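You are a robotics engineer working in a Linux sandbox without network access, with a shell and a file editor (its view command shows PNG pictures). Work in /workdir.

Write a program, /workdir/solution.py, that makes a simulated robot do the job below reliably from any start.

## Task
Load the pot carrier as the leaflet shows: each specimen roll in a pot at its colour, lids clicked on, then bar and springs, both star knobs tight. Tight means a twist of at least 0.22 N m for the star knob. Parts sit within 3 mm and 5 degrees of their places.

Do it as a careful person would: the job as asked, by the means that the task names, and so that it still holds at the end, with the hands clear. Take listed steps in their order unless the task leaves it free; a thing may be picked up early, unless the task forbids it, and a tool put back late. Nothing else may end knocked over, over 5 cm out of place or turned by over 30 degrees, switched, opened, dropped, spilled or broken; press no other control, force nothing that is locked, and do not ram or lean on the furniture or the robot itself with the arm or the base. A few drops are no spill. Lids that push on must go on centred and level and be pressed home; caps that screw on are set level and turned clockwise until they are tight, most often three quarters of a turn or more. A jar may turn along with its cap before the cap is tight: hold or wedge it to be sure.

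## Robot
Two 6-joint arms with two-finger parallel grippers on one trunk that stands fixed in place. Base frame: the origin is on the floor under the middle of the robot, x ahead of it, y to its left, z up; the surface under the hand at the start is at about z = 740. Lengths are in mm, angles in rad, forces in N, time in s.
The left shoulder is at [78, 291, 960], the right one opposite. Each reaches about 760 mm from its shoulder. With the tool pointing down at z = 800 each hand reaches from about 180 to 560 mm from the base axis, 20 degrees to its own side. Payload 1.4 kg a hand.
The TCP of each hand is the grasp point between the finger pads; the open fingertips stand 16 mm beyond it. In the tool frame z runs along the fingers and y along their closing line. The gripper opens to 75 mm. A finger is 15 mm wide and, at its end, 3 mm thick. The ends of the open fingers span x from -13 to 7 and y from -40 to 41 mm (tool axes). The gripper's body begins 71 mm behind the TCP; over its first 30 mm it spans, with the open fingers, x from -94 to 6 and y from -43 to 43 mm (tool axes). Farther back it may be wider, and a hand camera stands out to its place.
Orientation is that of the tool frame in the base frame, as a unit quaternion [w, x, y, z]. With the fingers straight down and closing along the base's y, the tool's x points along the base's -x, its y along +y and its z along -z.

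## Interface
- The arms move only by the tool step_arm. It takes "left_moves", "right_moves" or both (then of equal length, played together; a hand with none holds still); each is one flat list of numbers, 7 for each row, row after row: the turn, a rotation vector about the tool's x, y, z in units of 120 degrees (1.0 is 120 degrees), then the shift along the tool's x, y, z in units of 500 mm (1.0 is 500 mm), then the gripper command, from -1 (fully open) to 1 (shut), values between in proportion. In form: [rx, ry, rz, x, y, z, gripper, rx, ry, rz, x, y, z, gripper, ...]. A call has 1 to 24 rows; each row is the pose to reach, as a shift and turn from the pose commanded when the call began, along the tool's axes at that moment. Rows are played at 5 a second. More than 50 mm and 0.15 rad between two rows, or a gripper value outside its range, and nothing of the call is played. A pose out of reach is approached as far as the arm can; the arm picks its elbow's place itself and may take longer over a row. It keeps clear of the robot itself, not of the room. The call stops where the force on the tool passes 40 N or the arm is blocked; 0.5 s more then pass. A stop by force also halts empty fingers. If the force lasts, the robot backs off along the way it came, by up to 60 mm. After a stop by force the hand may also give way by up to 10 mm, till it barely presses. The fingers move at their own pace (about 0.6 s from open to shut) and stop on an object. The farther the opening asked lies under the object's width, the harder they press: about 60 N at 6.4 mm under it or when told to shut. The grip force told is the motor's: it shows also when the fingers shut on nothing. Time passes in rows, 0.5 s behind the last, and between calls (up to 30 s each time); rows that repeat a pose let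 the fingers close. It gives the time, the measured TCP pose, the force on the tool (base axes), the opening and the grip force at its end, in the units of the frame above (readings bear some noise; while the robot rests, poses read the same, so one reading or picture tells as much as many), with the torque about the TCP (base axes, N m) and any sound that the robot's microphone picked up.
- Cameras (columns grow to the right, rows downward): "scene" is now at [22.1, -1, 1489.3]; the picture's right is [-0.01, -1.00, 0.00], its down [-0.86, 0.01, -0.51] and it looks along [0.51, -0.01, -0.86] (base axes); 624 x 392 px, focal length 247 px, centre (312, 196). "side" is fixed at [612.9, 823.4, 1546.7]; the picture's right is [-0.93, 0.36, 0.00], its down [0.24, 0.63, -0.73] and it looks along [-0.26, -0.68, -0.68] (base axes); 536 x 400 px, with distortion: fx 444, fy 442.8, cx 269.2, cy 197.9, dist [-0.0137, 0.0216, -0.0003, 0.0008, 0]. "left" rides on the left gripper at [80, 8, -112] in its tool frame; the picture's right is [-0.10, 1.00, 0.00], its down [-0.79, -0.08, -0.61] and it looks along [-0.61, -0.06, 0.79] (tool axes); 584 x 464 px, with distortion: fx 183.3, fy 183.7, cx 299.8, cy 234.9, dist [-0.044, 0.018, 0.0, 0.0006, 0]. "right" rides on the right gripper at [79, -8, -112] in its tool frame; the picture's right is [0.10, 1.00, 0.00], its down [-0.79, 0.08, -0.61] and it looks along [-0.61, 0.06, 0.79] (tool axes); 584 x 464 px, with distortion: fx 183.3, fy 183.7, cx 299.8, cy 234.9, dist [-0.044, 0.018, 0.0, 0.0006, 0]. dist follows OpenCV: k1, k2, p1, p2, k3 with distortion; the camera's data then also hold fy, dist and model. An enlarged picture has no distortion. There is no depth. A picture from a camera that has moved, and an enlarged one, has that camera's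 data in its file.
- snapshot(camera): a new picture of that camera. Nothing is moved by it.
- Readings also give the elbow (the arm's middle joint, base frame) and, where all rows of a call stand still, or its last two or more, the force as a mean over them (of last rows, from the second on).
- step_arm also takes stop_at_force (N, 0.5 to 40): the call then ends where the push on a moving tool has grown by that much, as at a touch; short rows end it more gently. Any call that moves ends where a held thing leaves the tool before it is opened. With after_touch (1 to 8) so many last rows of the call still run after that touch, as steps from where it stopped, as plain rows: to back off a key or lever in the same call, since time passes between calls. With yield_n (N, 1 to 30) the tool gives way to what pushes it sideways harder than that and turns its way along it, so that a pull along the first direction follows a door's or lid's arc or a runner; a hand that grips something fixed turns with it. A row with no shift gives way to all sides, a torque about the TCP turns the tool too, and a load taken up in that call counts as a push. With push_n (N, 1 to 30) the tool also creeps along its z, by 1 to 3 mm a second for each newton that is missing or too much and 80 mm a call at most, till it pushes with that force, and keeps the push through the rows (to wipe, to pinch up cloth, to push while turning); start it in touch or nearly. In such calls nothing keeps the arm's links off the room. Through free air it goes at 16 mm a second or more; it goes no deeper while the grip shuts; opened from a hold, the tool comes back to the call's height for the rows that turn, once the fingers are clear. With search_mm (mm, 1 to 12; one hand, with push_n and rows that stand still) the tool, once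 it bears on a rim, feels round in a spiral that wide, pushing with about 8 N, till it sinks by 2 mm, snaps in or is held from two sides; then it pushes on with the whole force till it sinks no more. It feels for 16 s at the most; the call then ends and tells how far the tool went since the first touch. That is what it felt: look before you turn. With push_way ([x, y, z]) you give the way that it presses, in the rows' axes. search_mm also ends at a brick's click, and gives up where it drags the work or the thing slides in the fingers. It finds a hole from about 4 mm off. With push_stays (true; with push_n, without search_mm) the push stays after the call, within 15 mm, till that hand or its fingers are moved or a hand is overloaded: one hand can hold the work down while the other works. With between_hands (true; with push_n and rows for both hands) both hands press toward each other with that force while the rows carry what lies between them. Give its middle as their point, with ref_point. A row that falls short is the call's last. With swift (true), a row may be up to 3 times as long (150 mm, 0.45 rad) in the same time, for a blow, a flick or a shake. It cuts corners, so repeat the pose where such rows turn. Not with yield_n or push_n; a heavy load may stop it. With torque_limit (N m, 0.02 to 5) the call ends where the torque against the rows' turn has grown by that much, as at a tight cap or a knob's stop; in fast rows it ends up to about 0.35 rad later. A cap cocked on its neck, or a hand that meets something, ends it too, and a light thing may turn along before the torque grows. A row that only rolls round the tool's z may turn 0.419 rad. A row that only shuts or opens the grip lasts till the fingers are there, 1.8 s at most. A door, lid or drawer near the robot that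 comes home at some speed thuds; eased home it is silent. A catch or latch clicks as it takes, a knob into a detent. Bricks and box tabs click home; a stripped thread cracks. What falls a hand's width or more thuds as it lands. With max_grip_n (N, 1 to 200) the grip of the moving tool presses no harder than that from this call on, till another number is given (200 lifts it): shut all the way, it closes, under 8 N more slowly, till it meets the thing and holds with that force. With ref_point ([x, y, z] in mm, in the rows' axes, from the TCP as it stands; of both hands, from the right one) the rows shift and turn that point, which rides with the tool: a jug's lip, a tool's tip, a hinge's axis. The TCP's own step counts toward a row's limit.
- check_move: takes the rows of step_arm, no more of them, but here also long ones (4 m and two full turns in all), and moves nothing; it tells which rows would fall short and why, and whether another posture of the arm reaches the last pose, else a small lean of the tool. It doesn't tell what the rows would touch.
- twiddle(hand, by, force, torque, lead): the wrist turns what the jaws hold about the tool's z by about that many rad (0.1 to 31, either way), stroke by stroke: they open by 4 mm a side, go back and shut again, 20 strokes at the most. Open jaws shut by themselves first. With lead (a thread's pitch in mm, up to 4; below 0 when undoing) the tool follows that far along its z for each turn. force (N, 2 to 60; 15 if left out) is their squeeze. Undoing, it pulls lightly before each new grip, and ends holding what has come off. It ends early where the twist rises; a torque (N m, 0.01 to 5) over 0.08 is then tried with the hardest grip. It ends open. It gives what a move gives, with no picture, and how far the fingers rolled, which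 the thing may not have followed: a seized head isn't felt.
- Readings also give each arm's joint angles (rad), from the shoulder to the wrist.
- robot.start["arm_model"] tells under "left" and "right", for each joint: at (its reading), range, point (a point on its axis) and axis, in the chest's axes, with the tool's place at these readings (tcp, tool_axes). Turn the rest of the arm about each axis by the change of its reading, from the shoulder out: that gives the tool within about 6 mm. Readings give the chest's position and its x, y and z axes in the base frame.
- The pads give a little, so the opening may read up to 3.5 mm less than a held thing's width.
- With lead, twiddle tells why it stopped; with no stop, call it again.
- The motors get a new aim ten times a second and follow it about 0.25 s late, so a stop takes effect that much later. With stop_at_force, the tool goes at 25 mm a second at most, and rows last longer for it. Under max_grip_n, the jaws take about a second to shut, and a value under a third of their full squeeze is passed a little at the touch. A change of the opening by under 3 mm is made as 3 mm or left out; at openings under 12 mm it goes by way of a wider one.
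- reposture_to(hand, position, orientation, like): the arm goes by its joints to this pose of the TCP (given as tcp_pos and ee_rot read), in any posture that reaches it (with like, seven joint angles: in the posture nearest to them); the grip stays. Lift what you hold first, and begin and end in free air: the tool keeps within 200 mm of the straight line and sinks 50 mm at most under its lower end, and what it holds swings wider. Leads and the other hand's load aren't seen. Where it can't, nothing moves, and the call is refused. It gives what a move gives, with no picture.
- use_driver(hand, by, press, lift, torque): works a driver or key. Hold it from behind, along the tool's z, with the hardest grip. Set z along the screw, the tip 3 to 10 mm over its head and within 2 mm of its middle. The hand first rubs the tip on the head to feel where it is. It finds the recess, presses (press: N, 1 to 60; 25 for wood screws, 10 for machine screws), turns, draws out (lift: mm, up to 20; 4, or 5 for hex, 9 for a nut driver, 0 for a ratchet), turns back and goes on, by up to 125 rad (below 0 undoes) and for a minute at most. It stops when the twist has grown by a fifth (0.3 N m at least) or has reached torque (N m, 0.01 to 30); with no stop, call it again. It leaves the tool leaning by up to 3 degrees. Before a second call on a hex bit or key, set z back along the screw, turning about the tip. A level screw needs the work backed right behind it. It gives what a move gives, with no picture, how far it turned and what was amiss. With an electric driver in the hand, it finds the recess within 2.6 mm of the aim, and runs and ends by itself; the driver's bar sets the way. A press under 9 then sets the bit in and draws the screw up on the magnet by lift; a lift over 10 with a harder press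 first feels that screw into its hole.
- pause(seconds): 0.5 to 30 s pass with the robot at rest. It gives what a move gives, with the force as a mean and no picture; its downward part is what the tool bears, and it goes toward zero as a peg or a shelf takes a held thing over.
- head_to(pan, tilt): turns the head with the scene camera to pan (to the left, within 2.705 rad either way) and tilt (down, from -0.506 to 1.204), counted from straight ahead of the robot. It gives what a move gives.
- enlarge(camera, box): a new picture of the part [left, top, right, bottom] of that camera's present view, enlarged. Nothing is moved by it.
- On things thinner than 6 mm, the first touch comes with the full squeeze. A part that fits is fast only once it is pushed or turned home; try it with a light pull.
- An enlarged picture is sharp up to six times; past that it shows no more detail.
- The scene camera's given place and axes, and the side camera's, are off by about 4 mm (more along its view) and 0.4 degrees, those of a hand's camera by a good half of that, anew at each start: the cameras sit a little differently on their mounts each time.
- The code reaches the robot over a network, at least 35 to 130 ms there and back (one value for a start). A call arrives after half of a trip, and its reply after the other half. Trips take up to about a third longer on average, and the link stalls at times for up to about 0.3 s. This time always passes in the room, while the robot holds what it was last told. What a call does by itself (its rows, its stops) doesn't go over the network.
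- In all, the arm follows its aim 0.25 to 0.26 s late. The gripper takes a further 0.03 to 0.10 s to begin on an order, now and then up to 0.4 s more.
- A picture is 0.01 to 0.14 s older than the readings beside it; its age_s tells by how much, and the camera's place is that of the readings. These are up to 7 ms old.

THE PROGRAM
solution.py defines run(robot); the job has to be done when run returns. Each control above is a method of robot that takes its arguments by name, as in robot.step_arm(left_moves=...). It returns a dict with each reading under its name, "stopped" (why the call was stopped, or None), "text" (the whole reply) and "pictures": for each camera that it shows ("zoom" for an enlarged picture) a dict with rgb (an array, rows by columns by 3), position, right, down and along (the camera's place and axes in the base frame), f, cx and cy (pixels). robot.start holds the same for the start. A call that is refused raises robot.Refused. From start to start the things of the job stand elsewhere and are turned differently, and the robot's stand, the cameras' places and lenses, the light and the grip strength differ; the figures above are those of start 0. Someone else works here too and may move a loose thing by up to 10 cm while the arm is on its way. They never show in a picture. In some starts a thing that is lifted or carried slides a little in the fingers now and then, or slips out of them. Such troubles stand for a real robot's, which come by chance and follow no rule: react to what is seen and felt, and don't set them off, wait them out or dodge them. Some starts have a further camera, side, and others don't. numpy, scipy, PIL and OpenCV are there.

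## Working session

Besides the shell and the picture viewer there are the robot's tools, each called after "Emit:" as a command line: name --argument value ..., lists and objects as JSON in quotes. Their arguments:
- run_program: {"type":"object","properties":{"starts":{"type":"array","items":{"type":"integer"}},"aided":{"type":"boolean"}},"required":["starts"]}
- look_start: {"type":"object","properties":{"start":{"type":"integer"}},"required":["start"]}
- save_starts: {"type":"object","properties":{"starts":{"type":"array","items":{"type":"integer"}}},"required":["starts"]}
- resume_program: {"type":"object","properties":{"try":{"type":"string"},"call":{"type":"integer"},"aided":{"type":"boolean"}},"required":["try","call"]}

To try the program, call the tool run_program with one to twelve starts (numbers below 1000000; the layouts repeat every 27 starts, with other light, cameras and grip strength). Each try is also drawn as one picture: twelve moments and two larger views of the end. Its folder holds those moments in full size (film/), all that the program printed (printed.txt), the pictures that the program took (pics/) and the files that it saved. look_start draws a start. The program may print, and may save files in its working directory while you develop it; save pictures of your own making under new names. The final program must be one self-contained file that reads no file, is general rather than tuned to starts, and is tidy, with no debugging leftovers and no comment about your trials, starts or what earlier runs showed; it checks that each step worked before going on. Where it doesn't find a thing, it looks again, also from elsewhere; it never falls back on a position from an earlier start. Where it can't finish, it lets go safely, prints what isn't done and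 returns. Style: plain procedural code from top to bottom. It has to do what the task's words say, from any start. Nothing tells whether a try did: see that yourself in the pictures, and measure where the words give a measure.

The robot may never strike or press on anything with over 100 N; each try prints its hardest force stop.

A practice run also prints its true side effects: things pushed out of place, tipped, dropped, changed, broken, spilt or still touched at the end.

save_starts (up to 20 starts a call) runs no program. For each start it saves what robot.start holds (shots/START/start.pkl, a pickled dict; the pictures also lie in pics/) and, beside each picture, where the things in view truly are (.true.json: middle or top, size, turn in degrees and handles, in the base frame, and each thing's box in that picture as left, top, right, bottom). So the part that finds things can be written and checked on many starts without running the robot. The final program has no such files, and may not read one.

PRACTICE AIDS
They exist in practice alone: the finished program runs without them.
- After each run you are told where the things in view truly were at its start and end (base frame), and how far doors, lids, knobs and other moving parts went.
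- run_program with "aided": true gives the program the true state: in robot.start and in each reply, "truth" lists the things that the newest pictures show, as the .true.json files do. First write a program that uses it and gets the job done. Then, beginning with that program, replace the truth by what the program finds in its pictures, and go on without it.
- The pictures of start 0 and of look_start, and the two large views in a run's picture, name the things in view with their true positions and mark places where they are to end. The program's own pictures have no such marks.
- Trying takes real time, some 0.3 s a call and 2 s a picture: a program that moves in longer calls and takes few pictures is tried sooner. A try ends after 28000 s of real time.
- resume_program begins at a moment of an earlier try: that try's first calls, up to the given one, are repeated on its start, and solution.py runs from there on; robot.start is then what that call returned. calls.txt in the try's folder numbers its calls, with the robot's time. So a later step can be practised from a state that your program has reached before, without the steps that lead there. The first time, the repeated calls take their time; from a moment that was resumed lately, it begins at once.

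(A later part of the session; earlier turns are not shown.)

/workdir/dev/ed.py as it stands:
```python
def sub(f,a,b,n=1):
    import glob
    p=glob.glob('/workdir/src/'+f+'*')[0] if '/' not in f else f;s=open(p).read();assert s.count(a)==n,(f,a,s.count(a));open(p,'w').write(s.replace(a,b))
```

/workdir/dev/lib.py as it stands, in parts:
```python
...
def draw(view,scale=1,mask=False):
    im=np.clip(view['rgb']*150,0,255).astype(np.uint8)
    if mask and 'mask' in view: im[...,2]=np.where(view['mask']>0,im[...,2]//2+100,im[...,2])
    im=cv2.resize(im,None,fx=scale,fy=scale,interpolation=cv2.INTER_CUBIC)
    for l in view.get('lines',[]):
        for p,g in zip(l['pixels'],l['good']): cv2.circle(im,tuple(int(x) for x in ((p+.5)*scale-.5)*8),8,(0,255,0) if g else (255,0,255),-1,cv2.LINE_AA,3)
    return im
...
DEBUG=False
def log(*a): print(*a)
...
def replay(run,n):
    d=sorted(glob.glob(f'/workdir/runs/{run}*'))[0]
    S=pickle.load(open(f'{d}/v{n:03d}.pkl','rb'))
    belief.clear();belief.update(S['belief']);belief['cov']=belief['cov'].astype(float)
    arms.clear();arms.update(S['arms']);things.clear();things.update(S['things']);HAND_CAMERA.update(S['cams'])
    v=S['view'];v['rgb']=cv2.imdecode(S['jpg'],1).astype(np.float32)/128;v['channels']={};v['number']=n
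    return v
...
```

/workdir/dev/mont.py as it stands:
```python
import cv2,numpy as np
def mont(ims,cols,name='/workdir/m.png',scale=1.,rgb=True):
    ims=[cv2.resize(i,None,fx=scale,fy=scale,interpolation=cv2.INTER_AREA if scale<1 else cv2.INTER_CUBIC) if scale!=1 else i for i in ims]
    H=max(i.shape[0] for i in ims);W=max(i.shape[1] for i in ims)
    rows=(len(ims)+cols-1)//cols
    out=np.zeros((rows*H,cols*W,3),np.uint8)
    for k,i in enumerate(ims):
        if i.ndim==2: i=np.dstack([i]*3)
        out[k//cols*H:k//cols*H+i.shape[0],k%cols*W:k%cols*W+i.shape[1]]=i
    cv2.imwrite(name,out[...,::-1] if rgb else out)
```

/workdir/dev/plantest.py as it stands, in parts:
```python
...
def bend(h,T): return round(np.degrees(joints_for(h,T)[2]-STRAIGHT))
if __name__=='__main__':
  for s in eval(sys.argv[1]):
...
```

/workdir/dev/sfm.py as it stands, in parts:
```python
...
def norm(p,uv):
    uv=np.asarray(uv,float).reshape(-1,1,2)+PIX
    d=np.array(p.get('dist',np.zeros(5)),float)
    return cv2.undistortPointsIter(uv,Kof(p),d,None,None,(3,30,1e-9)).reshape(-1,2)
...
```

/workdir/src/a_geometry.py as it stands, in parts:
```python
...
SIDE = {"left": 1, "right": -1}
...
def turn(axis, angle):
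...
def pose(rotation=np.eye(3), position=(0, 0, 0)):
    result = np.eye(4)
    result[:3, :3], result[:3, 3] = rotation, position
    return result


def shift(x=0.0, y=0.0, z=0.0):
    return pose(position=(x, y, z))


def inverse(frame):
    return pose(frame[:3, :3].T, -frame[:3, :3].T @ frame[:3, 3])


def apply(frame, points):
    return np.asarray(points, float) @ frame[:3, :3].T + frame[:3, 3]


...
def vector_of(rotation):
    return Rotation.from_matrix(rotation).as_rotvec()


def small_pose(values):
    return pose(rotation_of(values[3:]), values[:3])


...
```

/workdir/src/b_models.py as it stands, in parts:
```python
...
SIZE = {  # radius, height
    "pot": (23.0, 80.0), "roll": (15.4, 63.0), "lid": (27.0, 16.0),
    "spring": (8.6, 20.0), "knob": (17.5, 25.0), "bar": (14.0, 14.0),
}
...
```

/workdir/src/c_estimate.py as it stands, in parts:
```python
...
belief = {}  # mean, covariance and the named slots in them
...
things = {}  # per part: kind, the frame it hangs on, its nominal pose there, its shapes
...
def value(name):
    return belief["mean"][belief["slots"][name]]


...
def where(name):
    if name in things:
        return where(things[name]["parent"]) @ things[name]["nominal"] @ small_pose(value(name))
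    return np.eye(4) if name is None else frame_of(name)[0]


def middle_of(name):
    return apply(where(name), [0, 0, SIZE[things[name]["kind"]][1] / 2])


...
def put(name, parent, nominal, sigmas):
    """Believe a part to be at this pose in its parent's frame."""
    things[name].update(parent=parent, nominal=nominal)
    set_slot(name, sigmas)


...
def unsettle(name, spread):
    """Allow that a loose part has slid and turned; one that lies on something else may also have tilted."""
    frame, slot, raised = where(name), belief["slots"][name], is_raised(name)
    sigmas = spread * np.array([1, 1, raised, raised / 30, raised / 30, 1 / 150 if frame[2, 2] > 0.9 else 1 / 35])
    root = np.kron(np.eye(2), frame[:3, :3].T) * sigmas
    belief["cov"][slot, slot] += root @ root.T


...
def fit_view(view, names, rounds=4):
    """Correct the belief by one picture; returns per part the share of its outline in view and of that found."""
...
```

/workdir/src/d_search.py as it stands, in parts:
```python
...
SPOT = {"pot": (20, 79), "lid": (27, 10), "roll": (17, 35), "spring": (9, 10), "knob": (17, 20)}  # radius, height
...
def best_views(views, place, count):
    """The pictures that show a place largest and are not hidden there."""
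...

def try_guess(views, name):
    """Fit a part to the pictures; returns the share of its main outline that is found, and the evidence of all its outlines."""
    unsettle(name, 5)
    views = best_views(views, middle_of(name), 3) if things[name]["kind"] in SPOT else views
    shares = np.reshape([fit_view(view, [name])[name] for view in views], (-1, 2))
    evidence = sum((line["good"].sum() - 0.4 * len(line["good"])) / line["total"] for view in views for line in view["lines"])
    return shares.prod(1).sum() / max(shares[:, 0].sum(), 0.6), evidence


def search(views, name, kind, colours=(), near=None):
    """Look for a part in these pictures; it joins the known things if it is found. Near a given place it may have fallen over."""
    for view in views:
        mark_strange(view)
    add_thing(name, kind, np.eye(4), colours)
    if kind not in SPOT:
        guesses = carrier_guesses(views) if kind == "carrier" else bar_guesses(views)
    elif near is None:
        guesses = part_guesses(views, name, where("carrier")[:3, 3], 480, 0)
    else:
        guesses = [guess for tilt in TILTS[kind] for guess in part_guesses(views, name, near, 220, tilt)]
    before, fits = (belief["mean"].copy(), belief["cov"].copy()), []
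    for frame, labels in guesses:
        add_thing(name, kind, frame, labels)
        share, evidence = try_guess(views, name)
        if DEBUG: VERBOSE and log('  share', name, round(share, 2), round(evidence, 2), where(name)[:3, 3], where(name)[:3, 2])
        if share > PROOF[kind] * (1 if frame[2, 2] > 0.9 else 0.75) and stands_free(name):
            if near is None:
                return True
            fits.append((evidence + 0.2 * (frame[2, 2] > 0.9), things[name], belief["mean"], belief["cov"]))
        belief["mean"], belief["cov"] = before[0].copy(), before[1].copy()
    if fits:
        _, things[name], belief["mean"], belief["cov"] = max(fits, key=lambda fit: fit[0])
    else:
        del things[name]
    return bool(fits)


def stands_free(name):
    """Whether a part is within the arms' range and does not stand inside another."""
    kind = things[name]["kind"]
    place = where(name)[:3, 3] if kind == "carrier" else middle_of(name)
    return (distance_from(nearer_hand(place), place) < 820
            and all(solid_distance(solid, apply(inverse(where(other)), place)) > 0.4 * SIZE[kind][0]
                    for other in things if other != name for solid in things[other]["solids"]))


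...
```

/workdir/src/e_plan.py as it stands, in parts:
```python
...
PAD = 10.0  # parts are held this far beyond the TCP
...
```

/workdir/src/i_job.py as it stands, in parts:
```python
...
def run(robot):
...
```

View /workdir/m.png

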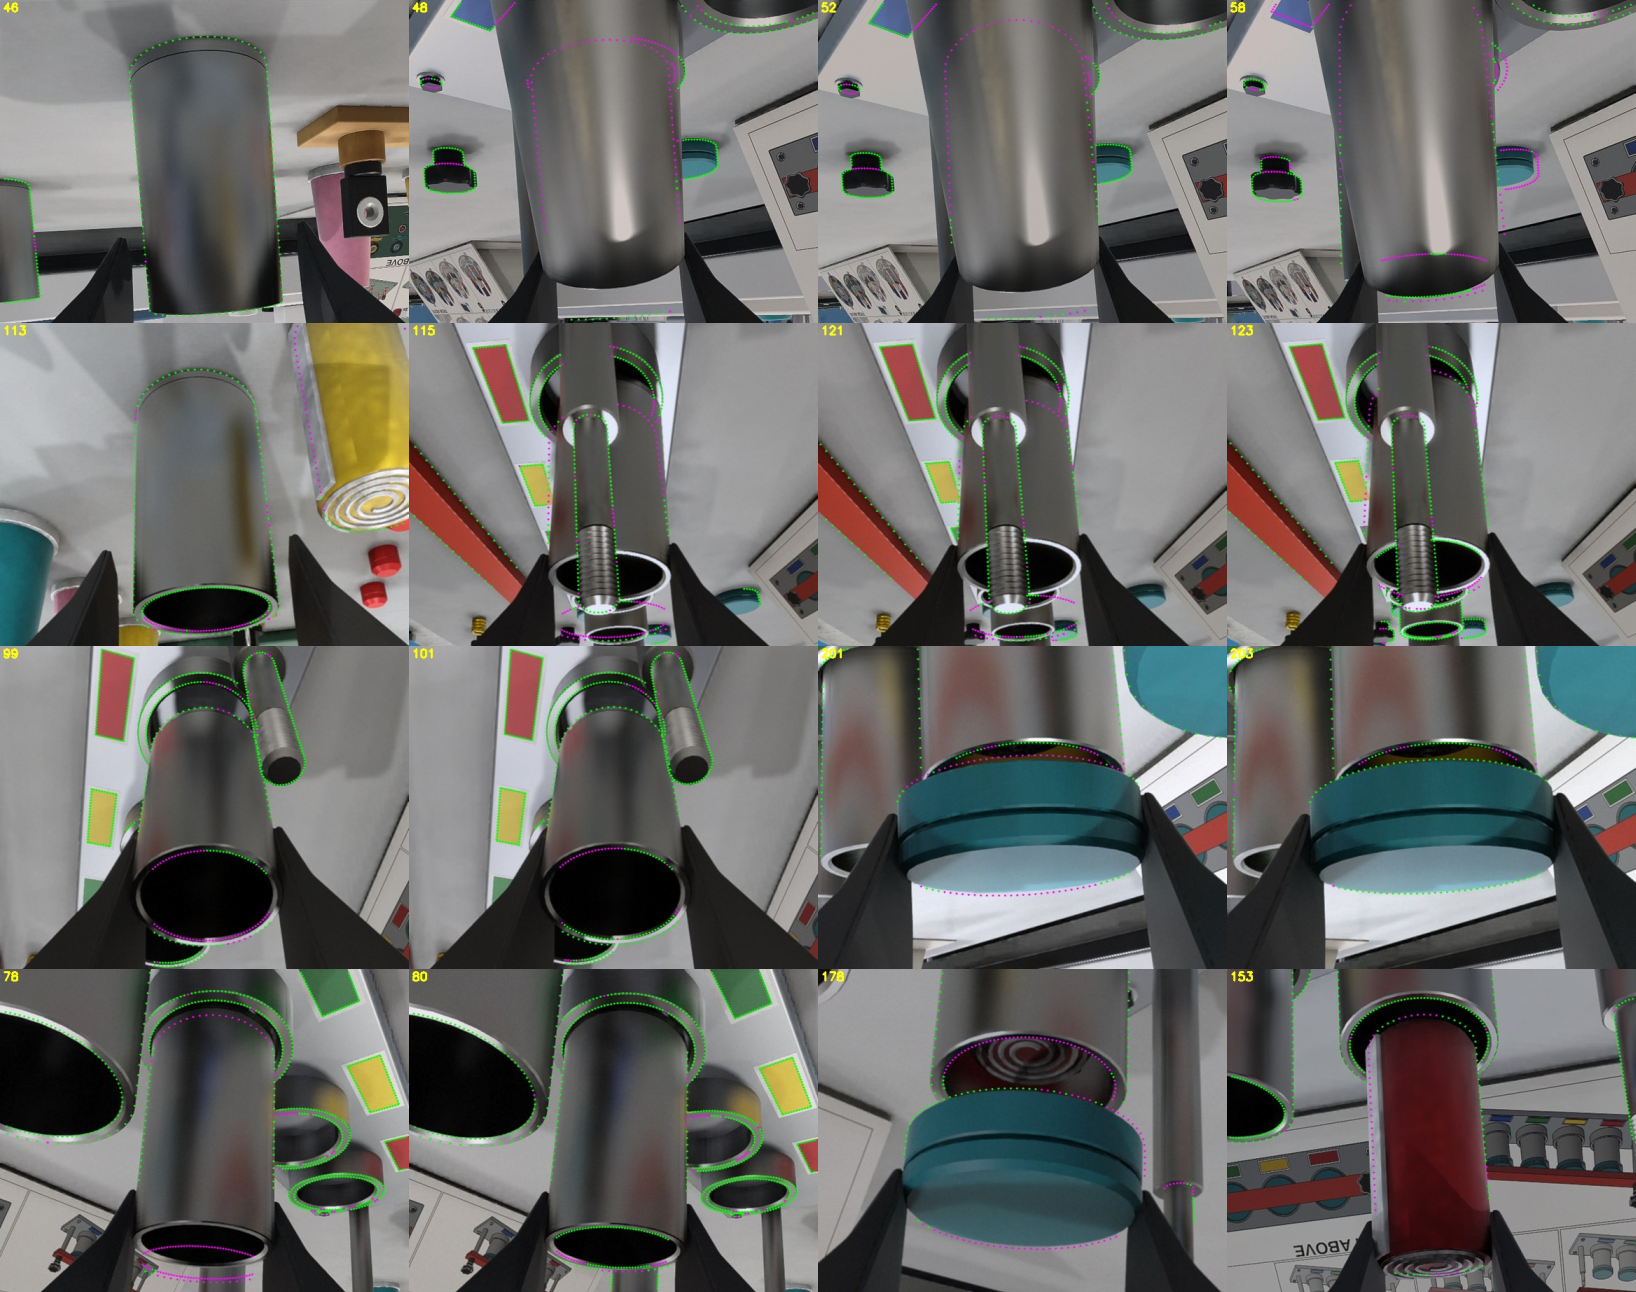

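```bash
cd /workdir; python3 - <<'EOF'
exec(open('dev/ed.py').read())
sub('d_search','''def try_guess(views, name):
    """Fit a part to the pictures; returns the share of its main outline that is found, and the evidence of all its outlines."""
    unsettle(name, 5)
    views = best_views(views, middle_of(name), 3) if things[name]["kind"] in SPOT else views
    shares =''','''def try_guess(views, name):
    """Fit a part to the pictures; returns the share of its main outline that is found, and the evidence of all its outlines."""
    shares =''')
sub('d_search','''        share, evidence = try_guess(views, name)
''','''        unsettle(name, 5)
        share, evidence = try_guess(best_views(views, middle_of(name), 3) if kind in SPOT else views, name)
''')
sub('d_search','''def stands_free(name):''','''def refit(views, name, moves, sigmas):
    """Try a part after each of these moves in its own frame, and keep the fit that the pictures bear out best."""
    parent, fits = things[name]["parent"], []
    before, nominal = (belief["mean"].copy(), belief["cov"].copy()), things[name]["nominal"] @ small_pose(value(name))
    for move in moves:
        put(name, parent, nominal @ move, sigmas)
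        share, evidence = try_guess(views, name)
        doubt = np.linalg.norm([*move[:3, 3] / 150, *vector_of(move[:3, :3]) / 2])
        fits.append((evidence / len(views) - doubt, share, things[name]["nominal"] @ small_pose(value(name))))
        belief["mean"], belief["cov"] = before[0].copy(), before[1].copy()
    _, share, best = max(fits, key=lambda fit: fit[0])
    if DEBUG: log('   refit', name, round(float(_), 2), round(float(share), 2), (inverse(nominal) @ best)[:3, 3], np.degrees(vector_of((inverse(nominal) @ best)[:3, :3])), 'stay', round(float(fits[0][0]), 2))
    put(name, parent, best, np.divide(sigmas, 2))
    return share


def stands_free(name):''')
EOF
cd dev; cat > t14.py <<'EOF'
from lib import *
import lib,re
def moves_for(hand,name):
    pads=shift(*apply(inverse(where(name))@where(hand),[0,0,PAD])*[1,0,1])
    h=SIZE[things[name]['kind']][1]
    slides=np.arange(0,19 if h>30 else 9,3.5)
    swings=np.radians([0,-8,8,-16,16,-25,25,-35,35] if h>30 else [0,-8,8])
    return [pads@pose(turn(1,a))@inverse(pads)@shift(z=-s) for a in swings for s in slides]
def one(run,n,show=False):
    z=replay(run,n);w=replay(run,n-1)
    name=[k for k,t in things.items() if t['parent'] in SIDE][0];hand=things[name]['parent']
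    if name=='bar': return
    if w['camera']!=hand: return
    t=time.time();lib.DEBUG=True;print(run,n,end=' ')
    refit([w,z],name,moves_for(hand,name),[1.5,.1,1.5,.003,.05,0])
    lib.DEBUG=False
    fit_view(w,list(things));s=fit_view(z,list(things))
    if show:
        print('    ',np.round(s[name],2),round(time.time()-t,1));im=draw(z);cv2.putText(im,f'{run[-3:]}:{n}',(4,20),0,.7,(255,255,0),2);return im
if __name__=='__main__':
    ims=[one(a.split(':')[0],int(n),True) for a in sys.argv[1].split() for n in a.split(':')[1].split(',')]
    ims=[cv2.resize(i,None,fx=.7,fy=.7,interpolation=cv2.INTER_AREA) for i in ims if i is not None]
    while len(ims)%4: ims.append(ims[0]*0)
    cv2.imwrite('/workdir/m.png',np.vstack([np.hstack(ims[i:i+4]) for i in range(0,len(ims),4)])[...,::-1])
EOF
python3 t14.py "027_start144:62,68 027_start145:48,438,403 027_start143:115 026_start115:99,201,221 026_start59:78 027_start148:178 027_start153:151 026_start57:325 027_start65:320 027_start147:192 026_start113:295"
```

```text
027_start144 62    refit pot 3 -0.02 0.66 [-23.25   0.01 -13.22] [-0.07 13.66  0.01] stay -0.42
     [0.69 0.71] 3.0
027_start144 68    refit pot 3 -0.09 0.47 [ -1.03  -0.01 -12.19] [ 0.01  1.12 -0.  ] stay -0.43
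     [0.85 0.48] 3.1
027_start145 48    refit pot 1 -0.12 0.82 [-46.63   0.    -5.15] [ 0.   37.38 -0.  ] stay -0.15
     [0.6  0.79] 2.8
027_start145 438    refit knob 2 0.21 0.25 [ 0.72 -0.05  0.28] [ 0.01 -0.85 -0.  ] stay 0.21
     [0.65 0.3 ] 0.6
027_start145 403    refit knob 1 0.23 0.48 [ 2.08 -0.    0.49] [-0.   -7.92 -0.  ] stay 0.23
     [0.64 0.43] 0.6
027_start143 115    refit pot 1 0.33 0.96 [ -9.72  -0.02 -12.16] [ 0.12  3.41 -0.01] stay -0.17
     [0.57 0.81] 2.9
026_start115 99    refit pot 3 0.48 0.67 [0.16 0.03 1.28] [-0.04 -0.56  0.  ] stay 0.48
     [0.72 0.63] 3.0
026_start115 201    refit lid 1 0.33 0.87 [-0.06  0.01 -0.06] [0.02 2.23 0.  ] stay 0.33
     [0.72 0.99] 0.6
026_start115 221    refit lid 4 0.43 0.99 [ 0.3   0.01 -0.62] [0.03 2.47 0.  ] stay 0.43
     [0.75 0.98] 0.6
026_start59 78    refit pot 2 0.65 0.92 [-0.34 -0.   -6.12] [ 0.01 -0.38 -0.  ] stay 0.63
     [0.86 0.84] 2.6
027_start148 178    refit lid 4 0.39 0.95 [ 1.54 -0.04 -5.73] [0.01 1.34 0.  ] stay 0.29
     [0.8  0.99] 0.5
027_start153 151    refit red roll 0.05 0.49 [ 0.88  0.01 -3.25] [-0.02  1.15 -0.  ] stay 0.03
     [0.8  0.52] 2.7
026_start57 325    refit knob 1 0.22 0.26 [ 0.72 -0.05 -0.03] [ 0.01 -0.76 -0.  ] stay 0.22
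     [0.64 0.31] 0.7
027_start65 320    refit knob 1 0.22 0.26 [ 0.7  -0.06 -0.18] [ 0.01 -0.84 -0.  ] stay 0.22
     [0.64 0.29] 0.7
027_start147 192    refit lid 4 0.4 0.96 [-0.12 -0.   -0.21] [-0.05  3.28 -0.  ] stay 0.4
     [0.75 0.93] 0.6
026_start113 295    refit lid 1 0.29 0.83 [-0.2   0.   -2.12] [-0.01  4.46 -0.  ] stay 0.29
     [0.72 0.65] 0.5
```

View /workdir/m.png

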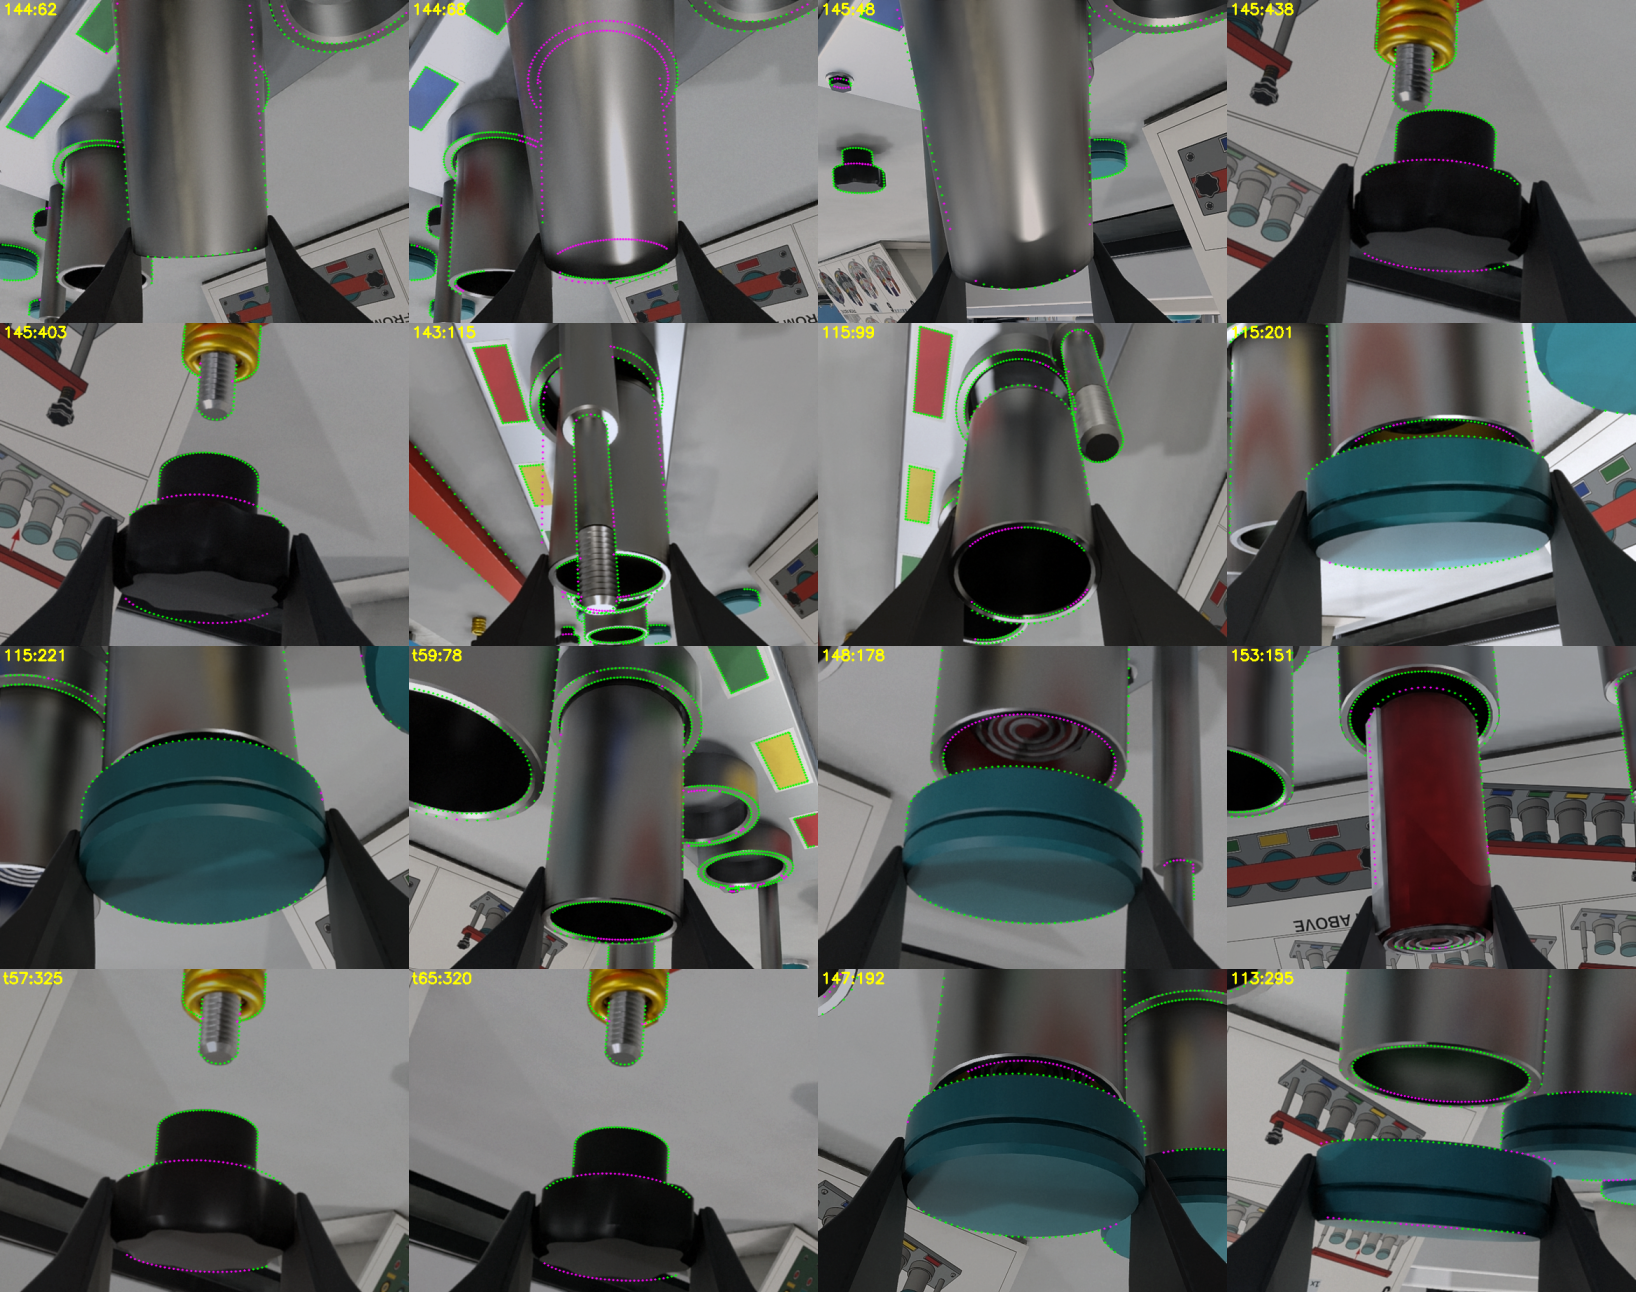

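```bash
cd /workdir; sed -n 250,345p runs/027_start144/log.txt | cut -c1-190
```

```text
   peck 0 18.0 [-0.58  0.14  9.82]
   down [-0.28  0.03  1.16]
   look 203 {'carrier': (0.86, 0.99), 'pot 1': (1.0, 0.96)}
placed pot 1 True [-0.03 -0.16  0.  ] [0. 0. 0.] 633.9
checkpoint load_pot-36 633.9 cpu 54 rss 261
fetch pot 3 [596.19 522.21 763.  ] 90 10.08 left [55. 40.] (array([467.89, 207.89, 763.  ]), array([0.13, 0.99, 0.  ]))
   way 0.48 [[487.0, -2.0, 852.0], [487.0, -2.0, 867.0], [590.0, 509.0, 867.0], [590.0, 509.0, 849.0]]
   look 205 {'pot 3': (0.95, 0.61)}
   head 207 {}
   look 209 {'pot 3': (0.85, 0.67)}
   settle 2 1.99
   look 211 {'pot 3': (0.76, 0.75)}
   settle 3 1.08
   call 600 t 659.7 left 6 {'max_grip_n': 45} F [-0.6, -0.8, 0.3] M [0.01, 0.02, -0.03] w 37.3 50.1 None []
MISHAP the fingers missed the pot 3 659.7 {'call': 389, 'pic': 211}
   way 18.53 [[586.0, 509.0, 789.0], [587.0, 509.0, 880.0], [302.0, 367.0, 1003.0], [-67.0, 517.0, 1003.0], [-67.0, 517.0, 1003.0]]
fetch pot 3 [592.74 521.96 763.  ] 90 11.25 left [56. 50.] (array([532.63, 347.25, 763.  ]), array([ 0.02, -1.  ,  0.  ]))
   way 0.5 [[-65.0, 513.0, 1002.0], [-65.0, 513.0, 1002.0], [569.0, 495.0, 992.0], [585.0, 503.0, 847.0]]
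   look 220 {'pot 3': (0.89, 0.69)}
   head 222 {}
   look 224 {'pot 3': (1.0, 0.55)}
   settle 1 1.47
   look 226 {'pot 3': (0.8, 0.64)}
   settle 3 1.34
   call 632 t 712.7 left 6 {'max_grip_n': 45} F [1.3, 0.1, -0.2] M [0.0, 0.02, 0.0] w 37.5 49.8 None []
MISHAP the fingers missed the pot 3 712.7 {'call': 406, 'pic': 226}
   way 20.38 [[579.0, 503.0, 785.0], [581.0, 502.0, 916.0], [306.0, 352.0, 1003.0], [-67.0, 517.0, 1003.0], [-67.0, 517.0, 1003.0]]
fetch pot 3 [585.26 521.74 763.  ] 90 11.77 left [62. 40.] (array([467.84, 207.96, 763.  ]), array([0.13, 0.99, 0.  ]))
   way 0.48 [[-65.0, 513.0, 1002.0], [-65.0, 513.0, 1002.0], [545.0, 493.0, 957.0], [580.0, 508.0, 849.0]]
   look 235 {'pot 3': (0.92, 0.74)}
   head 237 {}
   look 239 {'pot 3': (0.84, 0.45)}
   settle 0 0.77
   look 241 {'pot 3': (0.79, 0.64)}
   settle 2 1.24
   call 662 t 763.6 left 6 {'max_grip_n': 45} F [0.5, 0.2, 1.4] M [0.04, 0.03, 0.01] w 37.3 49.9 None []
MISHAP the fingers missed the pot 3 763.6 {'call': 421, 'pic': 241}
   way 1.24 [[578.0, 509.0, 790.0], [544.0, 494.0, 953.0], [-67.0, 517.0, 1003.0], [-67.0, 517.0, 1003.0]]
fetch pot 3 [581.81 522.01 763.  ] 90 11.2 left [-114.  -30.] (array([533.84, 267.29, 763.  ]), array([-0.02,  1.  ,  0.  ]))
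   way 0.49 [[-66.0, 515.0, 1002.0], [-66.0, 515.0, 1002.0], [543.0, 500.0, 977.0], [578.0, 516.0, 850.0]]
   look 250 {'red roll': (0.5, 0.52), 'pot 3': (1.0, 0.37)}
MISHAP the pot 3 is not where it was 801.2 {'call': 430, 'pic': 250}
   way 0.5 [[578.0, 516.0, 850.0], [534.0, 497.0, 995.0], [-67.0, 517.0, 1004.0], [-67.0, 517.0, 1003.0]]
  found pot 3 (array([461.36, 385.51, 763.  ]), 90) [582.87 523.36 763.  ]
  inspect [461.36 385.51 763.  ]
   way 0.5 [[-67.0, 516.0, 1004.0], [-67.0, 516.0, 1013.0], [424.0, 324.0, 1005.0], [422.0, 324.0, 915.0]]
   way 0.46 [[423.0, 323.0, 915.0], [423.0, 323.0, 915.0], [402.0, 422.0, 965.0], [402.0, 422.0, 965.0]]
  found pot 3 (array([580.71, 521.68, 763.  ]), 90) [461.36 385.51 763.  ]
fetch pot 3 [580.71 521.68 763.  ] 90 11.37 left [68. 50.] (array([532.58, 347.26, 763.  ]), array([ 0.02, -1.  ,  0.  ]))
   way 0.5 [[401.0, 422.0, 963.0], [401.0, 422.0, 994.0], [532.0, 483.0, 992.0], [577.0, 502.0, 848.0]]
   look 263 {'pot 3': (0.88, 0.69)}
   head 265 {}
   look 267 {'pot 3': (0.96, 0.52)}
   settle 1 1.29
   look 269 {'pot 3': (0.83, 0.53)}
   settle 4 1.4
   call 716 t 871.3 left 6 {'max_grip_n': 45} F [0.7, -0.4, 0.1] M [0.03, 0.02, 0.01] w 37.5 49.5 None []
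MISHAP the fingers missed the pot 3 871.3 {'call': 447, 'pic': 269}
   way 20.41 [[573.0, 503.0, 785.0], [574.0, 503.0, 881.0], [306.0, 351.0, 1003.0], [-67.0, 517.0, 1003.0], [-67.0, 517.0, 1003.0]]
fetch pot 3 [577. 522. 763.] 90 11.38 left [-111.  -40.] (array([453.77, 226.19, 763.  ]), array([-0.28, -0.96,  0.  ]))
   way 0.49 [[-65.0, 513.0, 1001.0], [-65.0, 513.0, 1001.0], [548.0, 497.0, 980.0], [574.0, 508.0, 853.0]]
   look 278 {'pot 3': (1.0, 0.5)}
   head 280 {}
   look 282 {'pot 3': (1.0, 0.35)}
MISHAP the pot 3 is not where it was 916.8 {'call': 458, 'pic': 282}
   way 0.5 [[573.0, 510.0, 796.0], [549.0, 499.0, 994.0], [-67.0, 517.0, 1003.0], [-67.0, 517.0, 1003.0]]
  found pot 3 False [576.68 523.15 763.  ]
  inspect [576.68 523.15 763.  ]
   way 0.5 [[-66.0, 515.0, 1002.0], [-66.0, 515.0, 1002.0], [437.0, 419.0, 1015.0], [437.0, 419.0, 1015.0]]
   way 0.51 [[435.0, 418.0, 1015.0], [435.0, 418.0, 1015.0], [406.0, 489.0, 1015.0], [406.0, 489.0, 1015.0]]
  found pot 3 (array([460.44, 384.94, 763.  ]), 90) [576.68 523.15 763.  ]
fetch pot 3 [460.44 384.94 763.  ] 90 8.49 left [-2.  0.] (array([373.48, 333.76, 763.  ]), array([0.99, 0.11, 0.  ]))
   way 0.48 [[407.0, 489.0, 1013.0], [407.0, 489.0, 1013.0], [432.0, 376.0, 959.0], [479.0, 387.0, 850.0]]
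   look 295 {'pot 3': (1.0, 0.75)}
   head 297 {}
   look 299 {'pot 3': (1.0, 0.67)}
   settle 0 1.14
   look 301 {'pot 3': (1.0, 0.77)}
   settle 0 0.83
   call 769 t 972.8 left 6 {'max_grip_n': 45} F [0.4, 0.1, 0.6] M [0.04, -0.11, 0.01] w 44.8 49.5 None []
   low way [46, 46, 46, 50, 50]
   look 303 {'blue roll': (1.0, 0.99), 'pot 3': (0.78, 0.8)}
   in hand 0.5 True [0.11 0.06 0.21] [-0.03  0.01  0.  ]
   settle 2 0.56
   look 305 {'blue roll': (1.0, 0.95), 'pot 3': (1.0, 0.75)}
fetch pot 3 [414.94 337.89 763.  ] 90 4.31 left [ -0. -15.] (array([533.06, 307.31, 740.  ]), array([0., 0., 1.]))
   way 0.43 [[432.0, 337.0, 806.0], [432.0, 337.0, 847.0], [437.0, 338.0, 852.0], [437.0, 338.0, 852.0]]
   look 307 {'blue roll': (1.0, 0.87), 'pot 3': (1.0, 0.89)}
   head 309 {}
   look 311 {'blue roll': (1.0, 1.0), 'pot 3': (1.0, 0.88)}
   settle 0 1.56
   look 313 {'blue roll': (1.0, 1.0), 'pot 3': (1.0, 0.86)}
   settle 2 0.87
   call 796 t 1005.8 left 6 {'max_grip_n': 45} F [-0.2, 0.2, 1.7] M [0.02, 0.08, 0.0] w 44.8 50.2 None []
   low way [52, 71, 77, 83, 86, 87, 87, 87, 88, 83]
   look 315 {'pot 3': (0.78, 0.99)}
```

```bash
cd /workdir && wc -l src/*.py && cat dev/ed.py && cat dev/t14.py && df -h /workdir | tail -1
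```

```text
   160 src/a_geometry.py
   136 src/b_models.py
   456 src/c_estimate.py
   223 src/d_search.py
   387 src/e_plan.py
   214 src/f_motion.py
   202 src/g_survey.py
   253 src/h_handle.py
   270 src/i_job.py
  2301 total
def sub(f,a,b,n=1):
    import glob
    p=glob.glob('/workdir/src/'+f+'*')[0] if '/' not in f else f;s=open(p).read();assert s.count(a)==n,(f,a,s.count(a));open(p,'w').write(s.replace(a,b))
from lib import *
import lib,re
def moves_for(hand,name):
    pads=shift(*apply(inverse(where(name))@where(hand),[0,0,PAD])*[1,0,1])
    h=SIZE[things[name]['kind']][1]
    slides=np.arange(0,19 if h>30 else 9,3.5)
    swings=np.radians([0,-8,8,-16,16,-25,25,-35,35] if h>30 else [0,-8,8])
    return [pads@pose(turn(1,a))@inverse(pads)@shift(z=-s) for a in swings for s in slides]
def one(run,n,show=False):
    z=replay(run,n);w=replay(run,n-1)
    name=[k for k,t in things.items() if t['parent'] in SIDE][0];hand=things[name]['parent']
    if name=='bar': return
    if w['camera']!=hand: return
    t=time.time();lib.DEBUG=True;print(run,n,end=' ')
    refit([w,z],name,moves_for(hand,name),[1.5,.1,1.5,.003,.05,0])
    lib.DEBUG=False
    fit_view(w,list(things));s=fit_view(z,list(things))
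    if show:
        print('    ',np.round(s[name],2),round(time.time()-t,1));im=draw(z);cv2.putText(im,f'{run[-3:]}:{n}',(4,20),0,.7,(255,255,0),2);return im
if __name__=='__main__':
    ims=[one(a.split(':')[0],int(n),True) for a in sys.argv[1].split() for n in a.split(':')[1].split(',')]
    ims=[cv2.resize(i,None,fx=.7,fy=.7,interpolation=cv2.INTER_AREA) for i in ims if i is not None]
    while len(ims)%4: ims.append(ims[0]*0)
    cv2.imwrite('/workdir/m.png',np.vstack([np.hstack(ims[i:i+4]) for i in range(0,len(ims),4)])[...,::-1])
/dev/vda        252G   22G   61G  26% /
```

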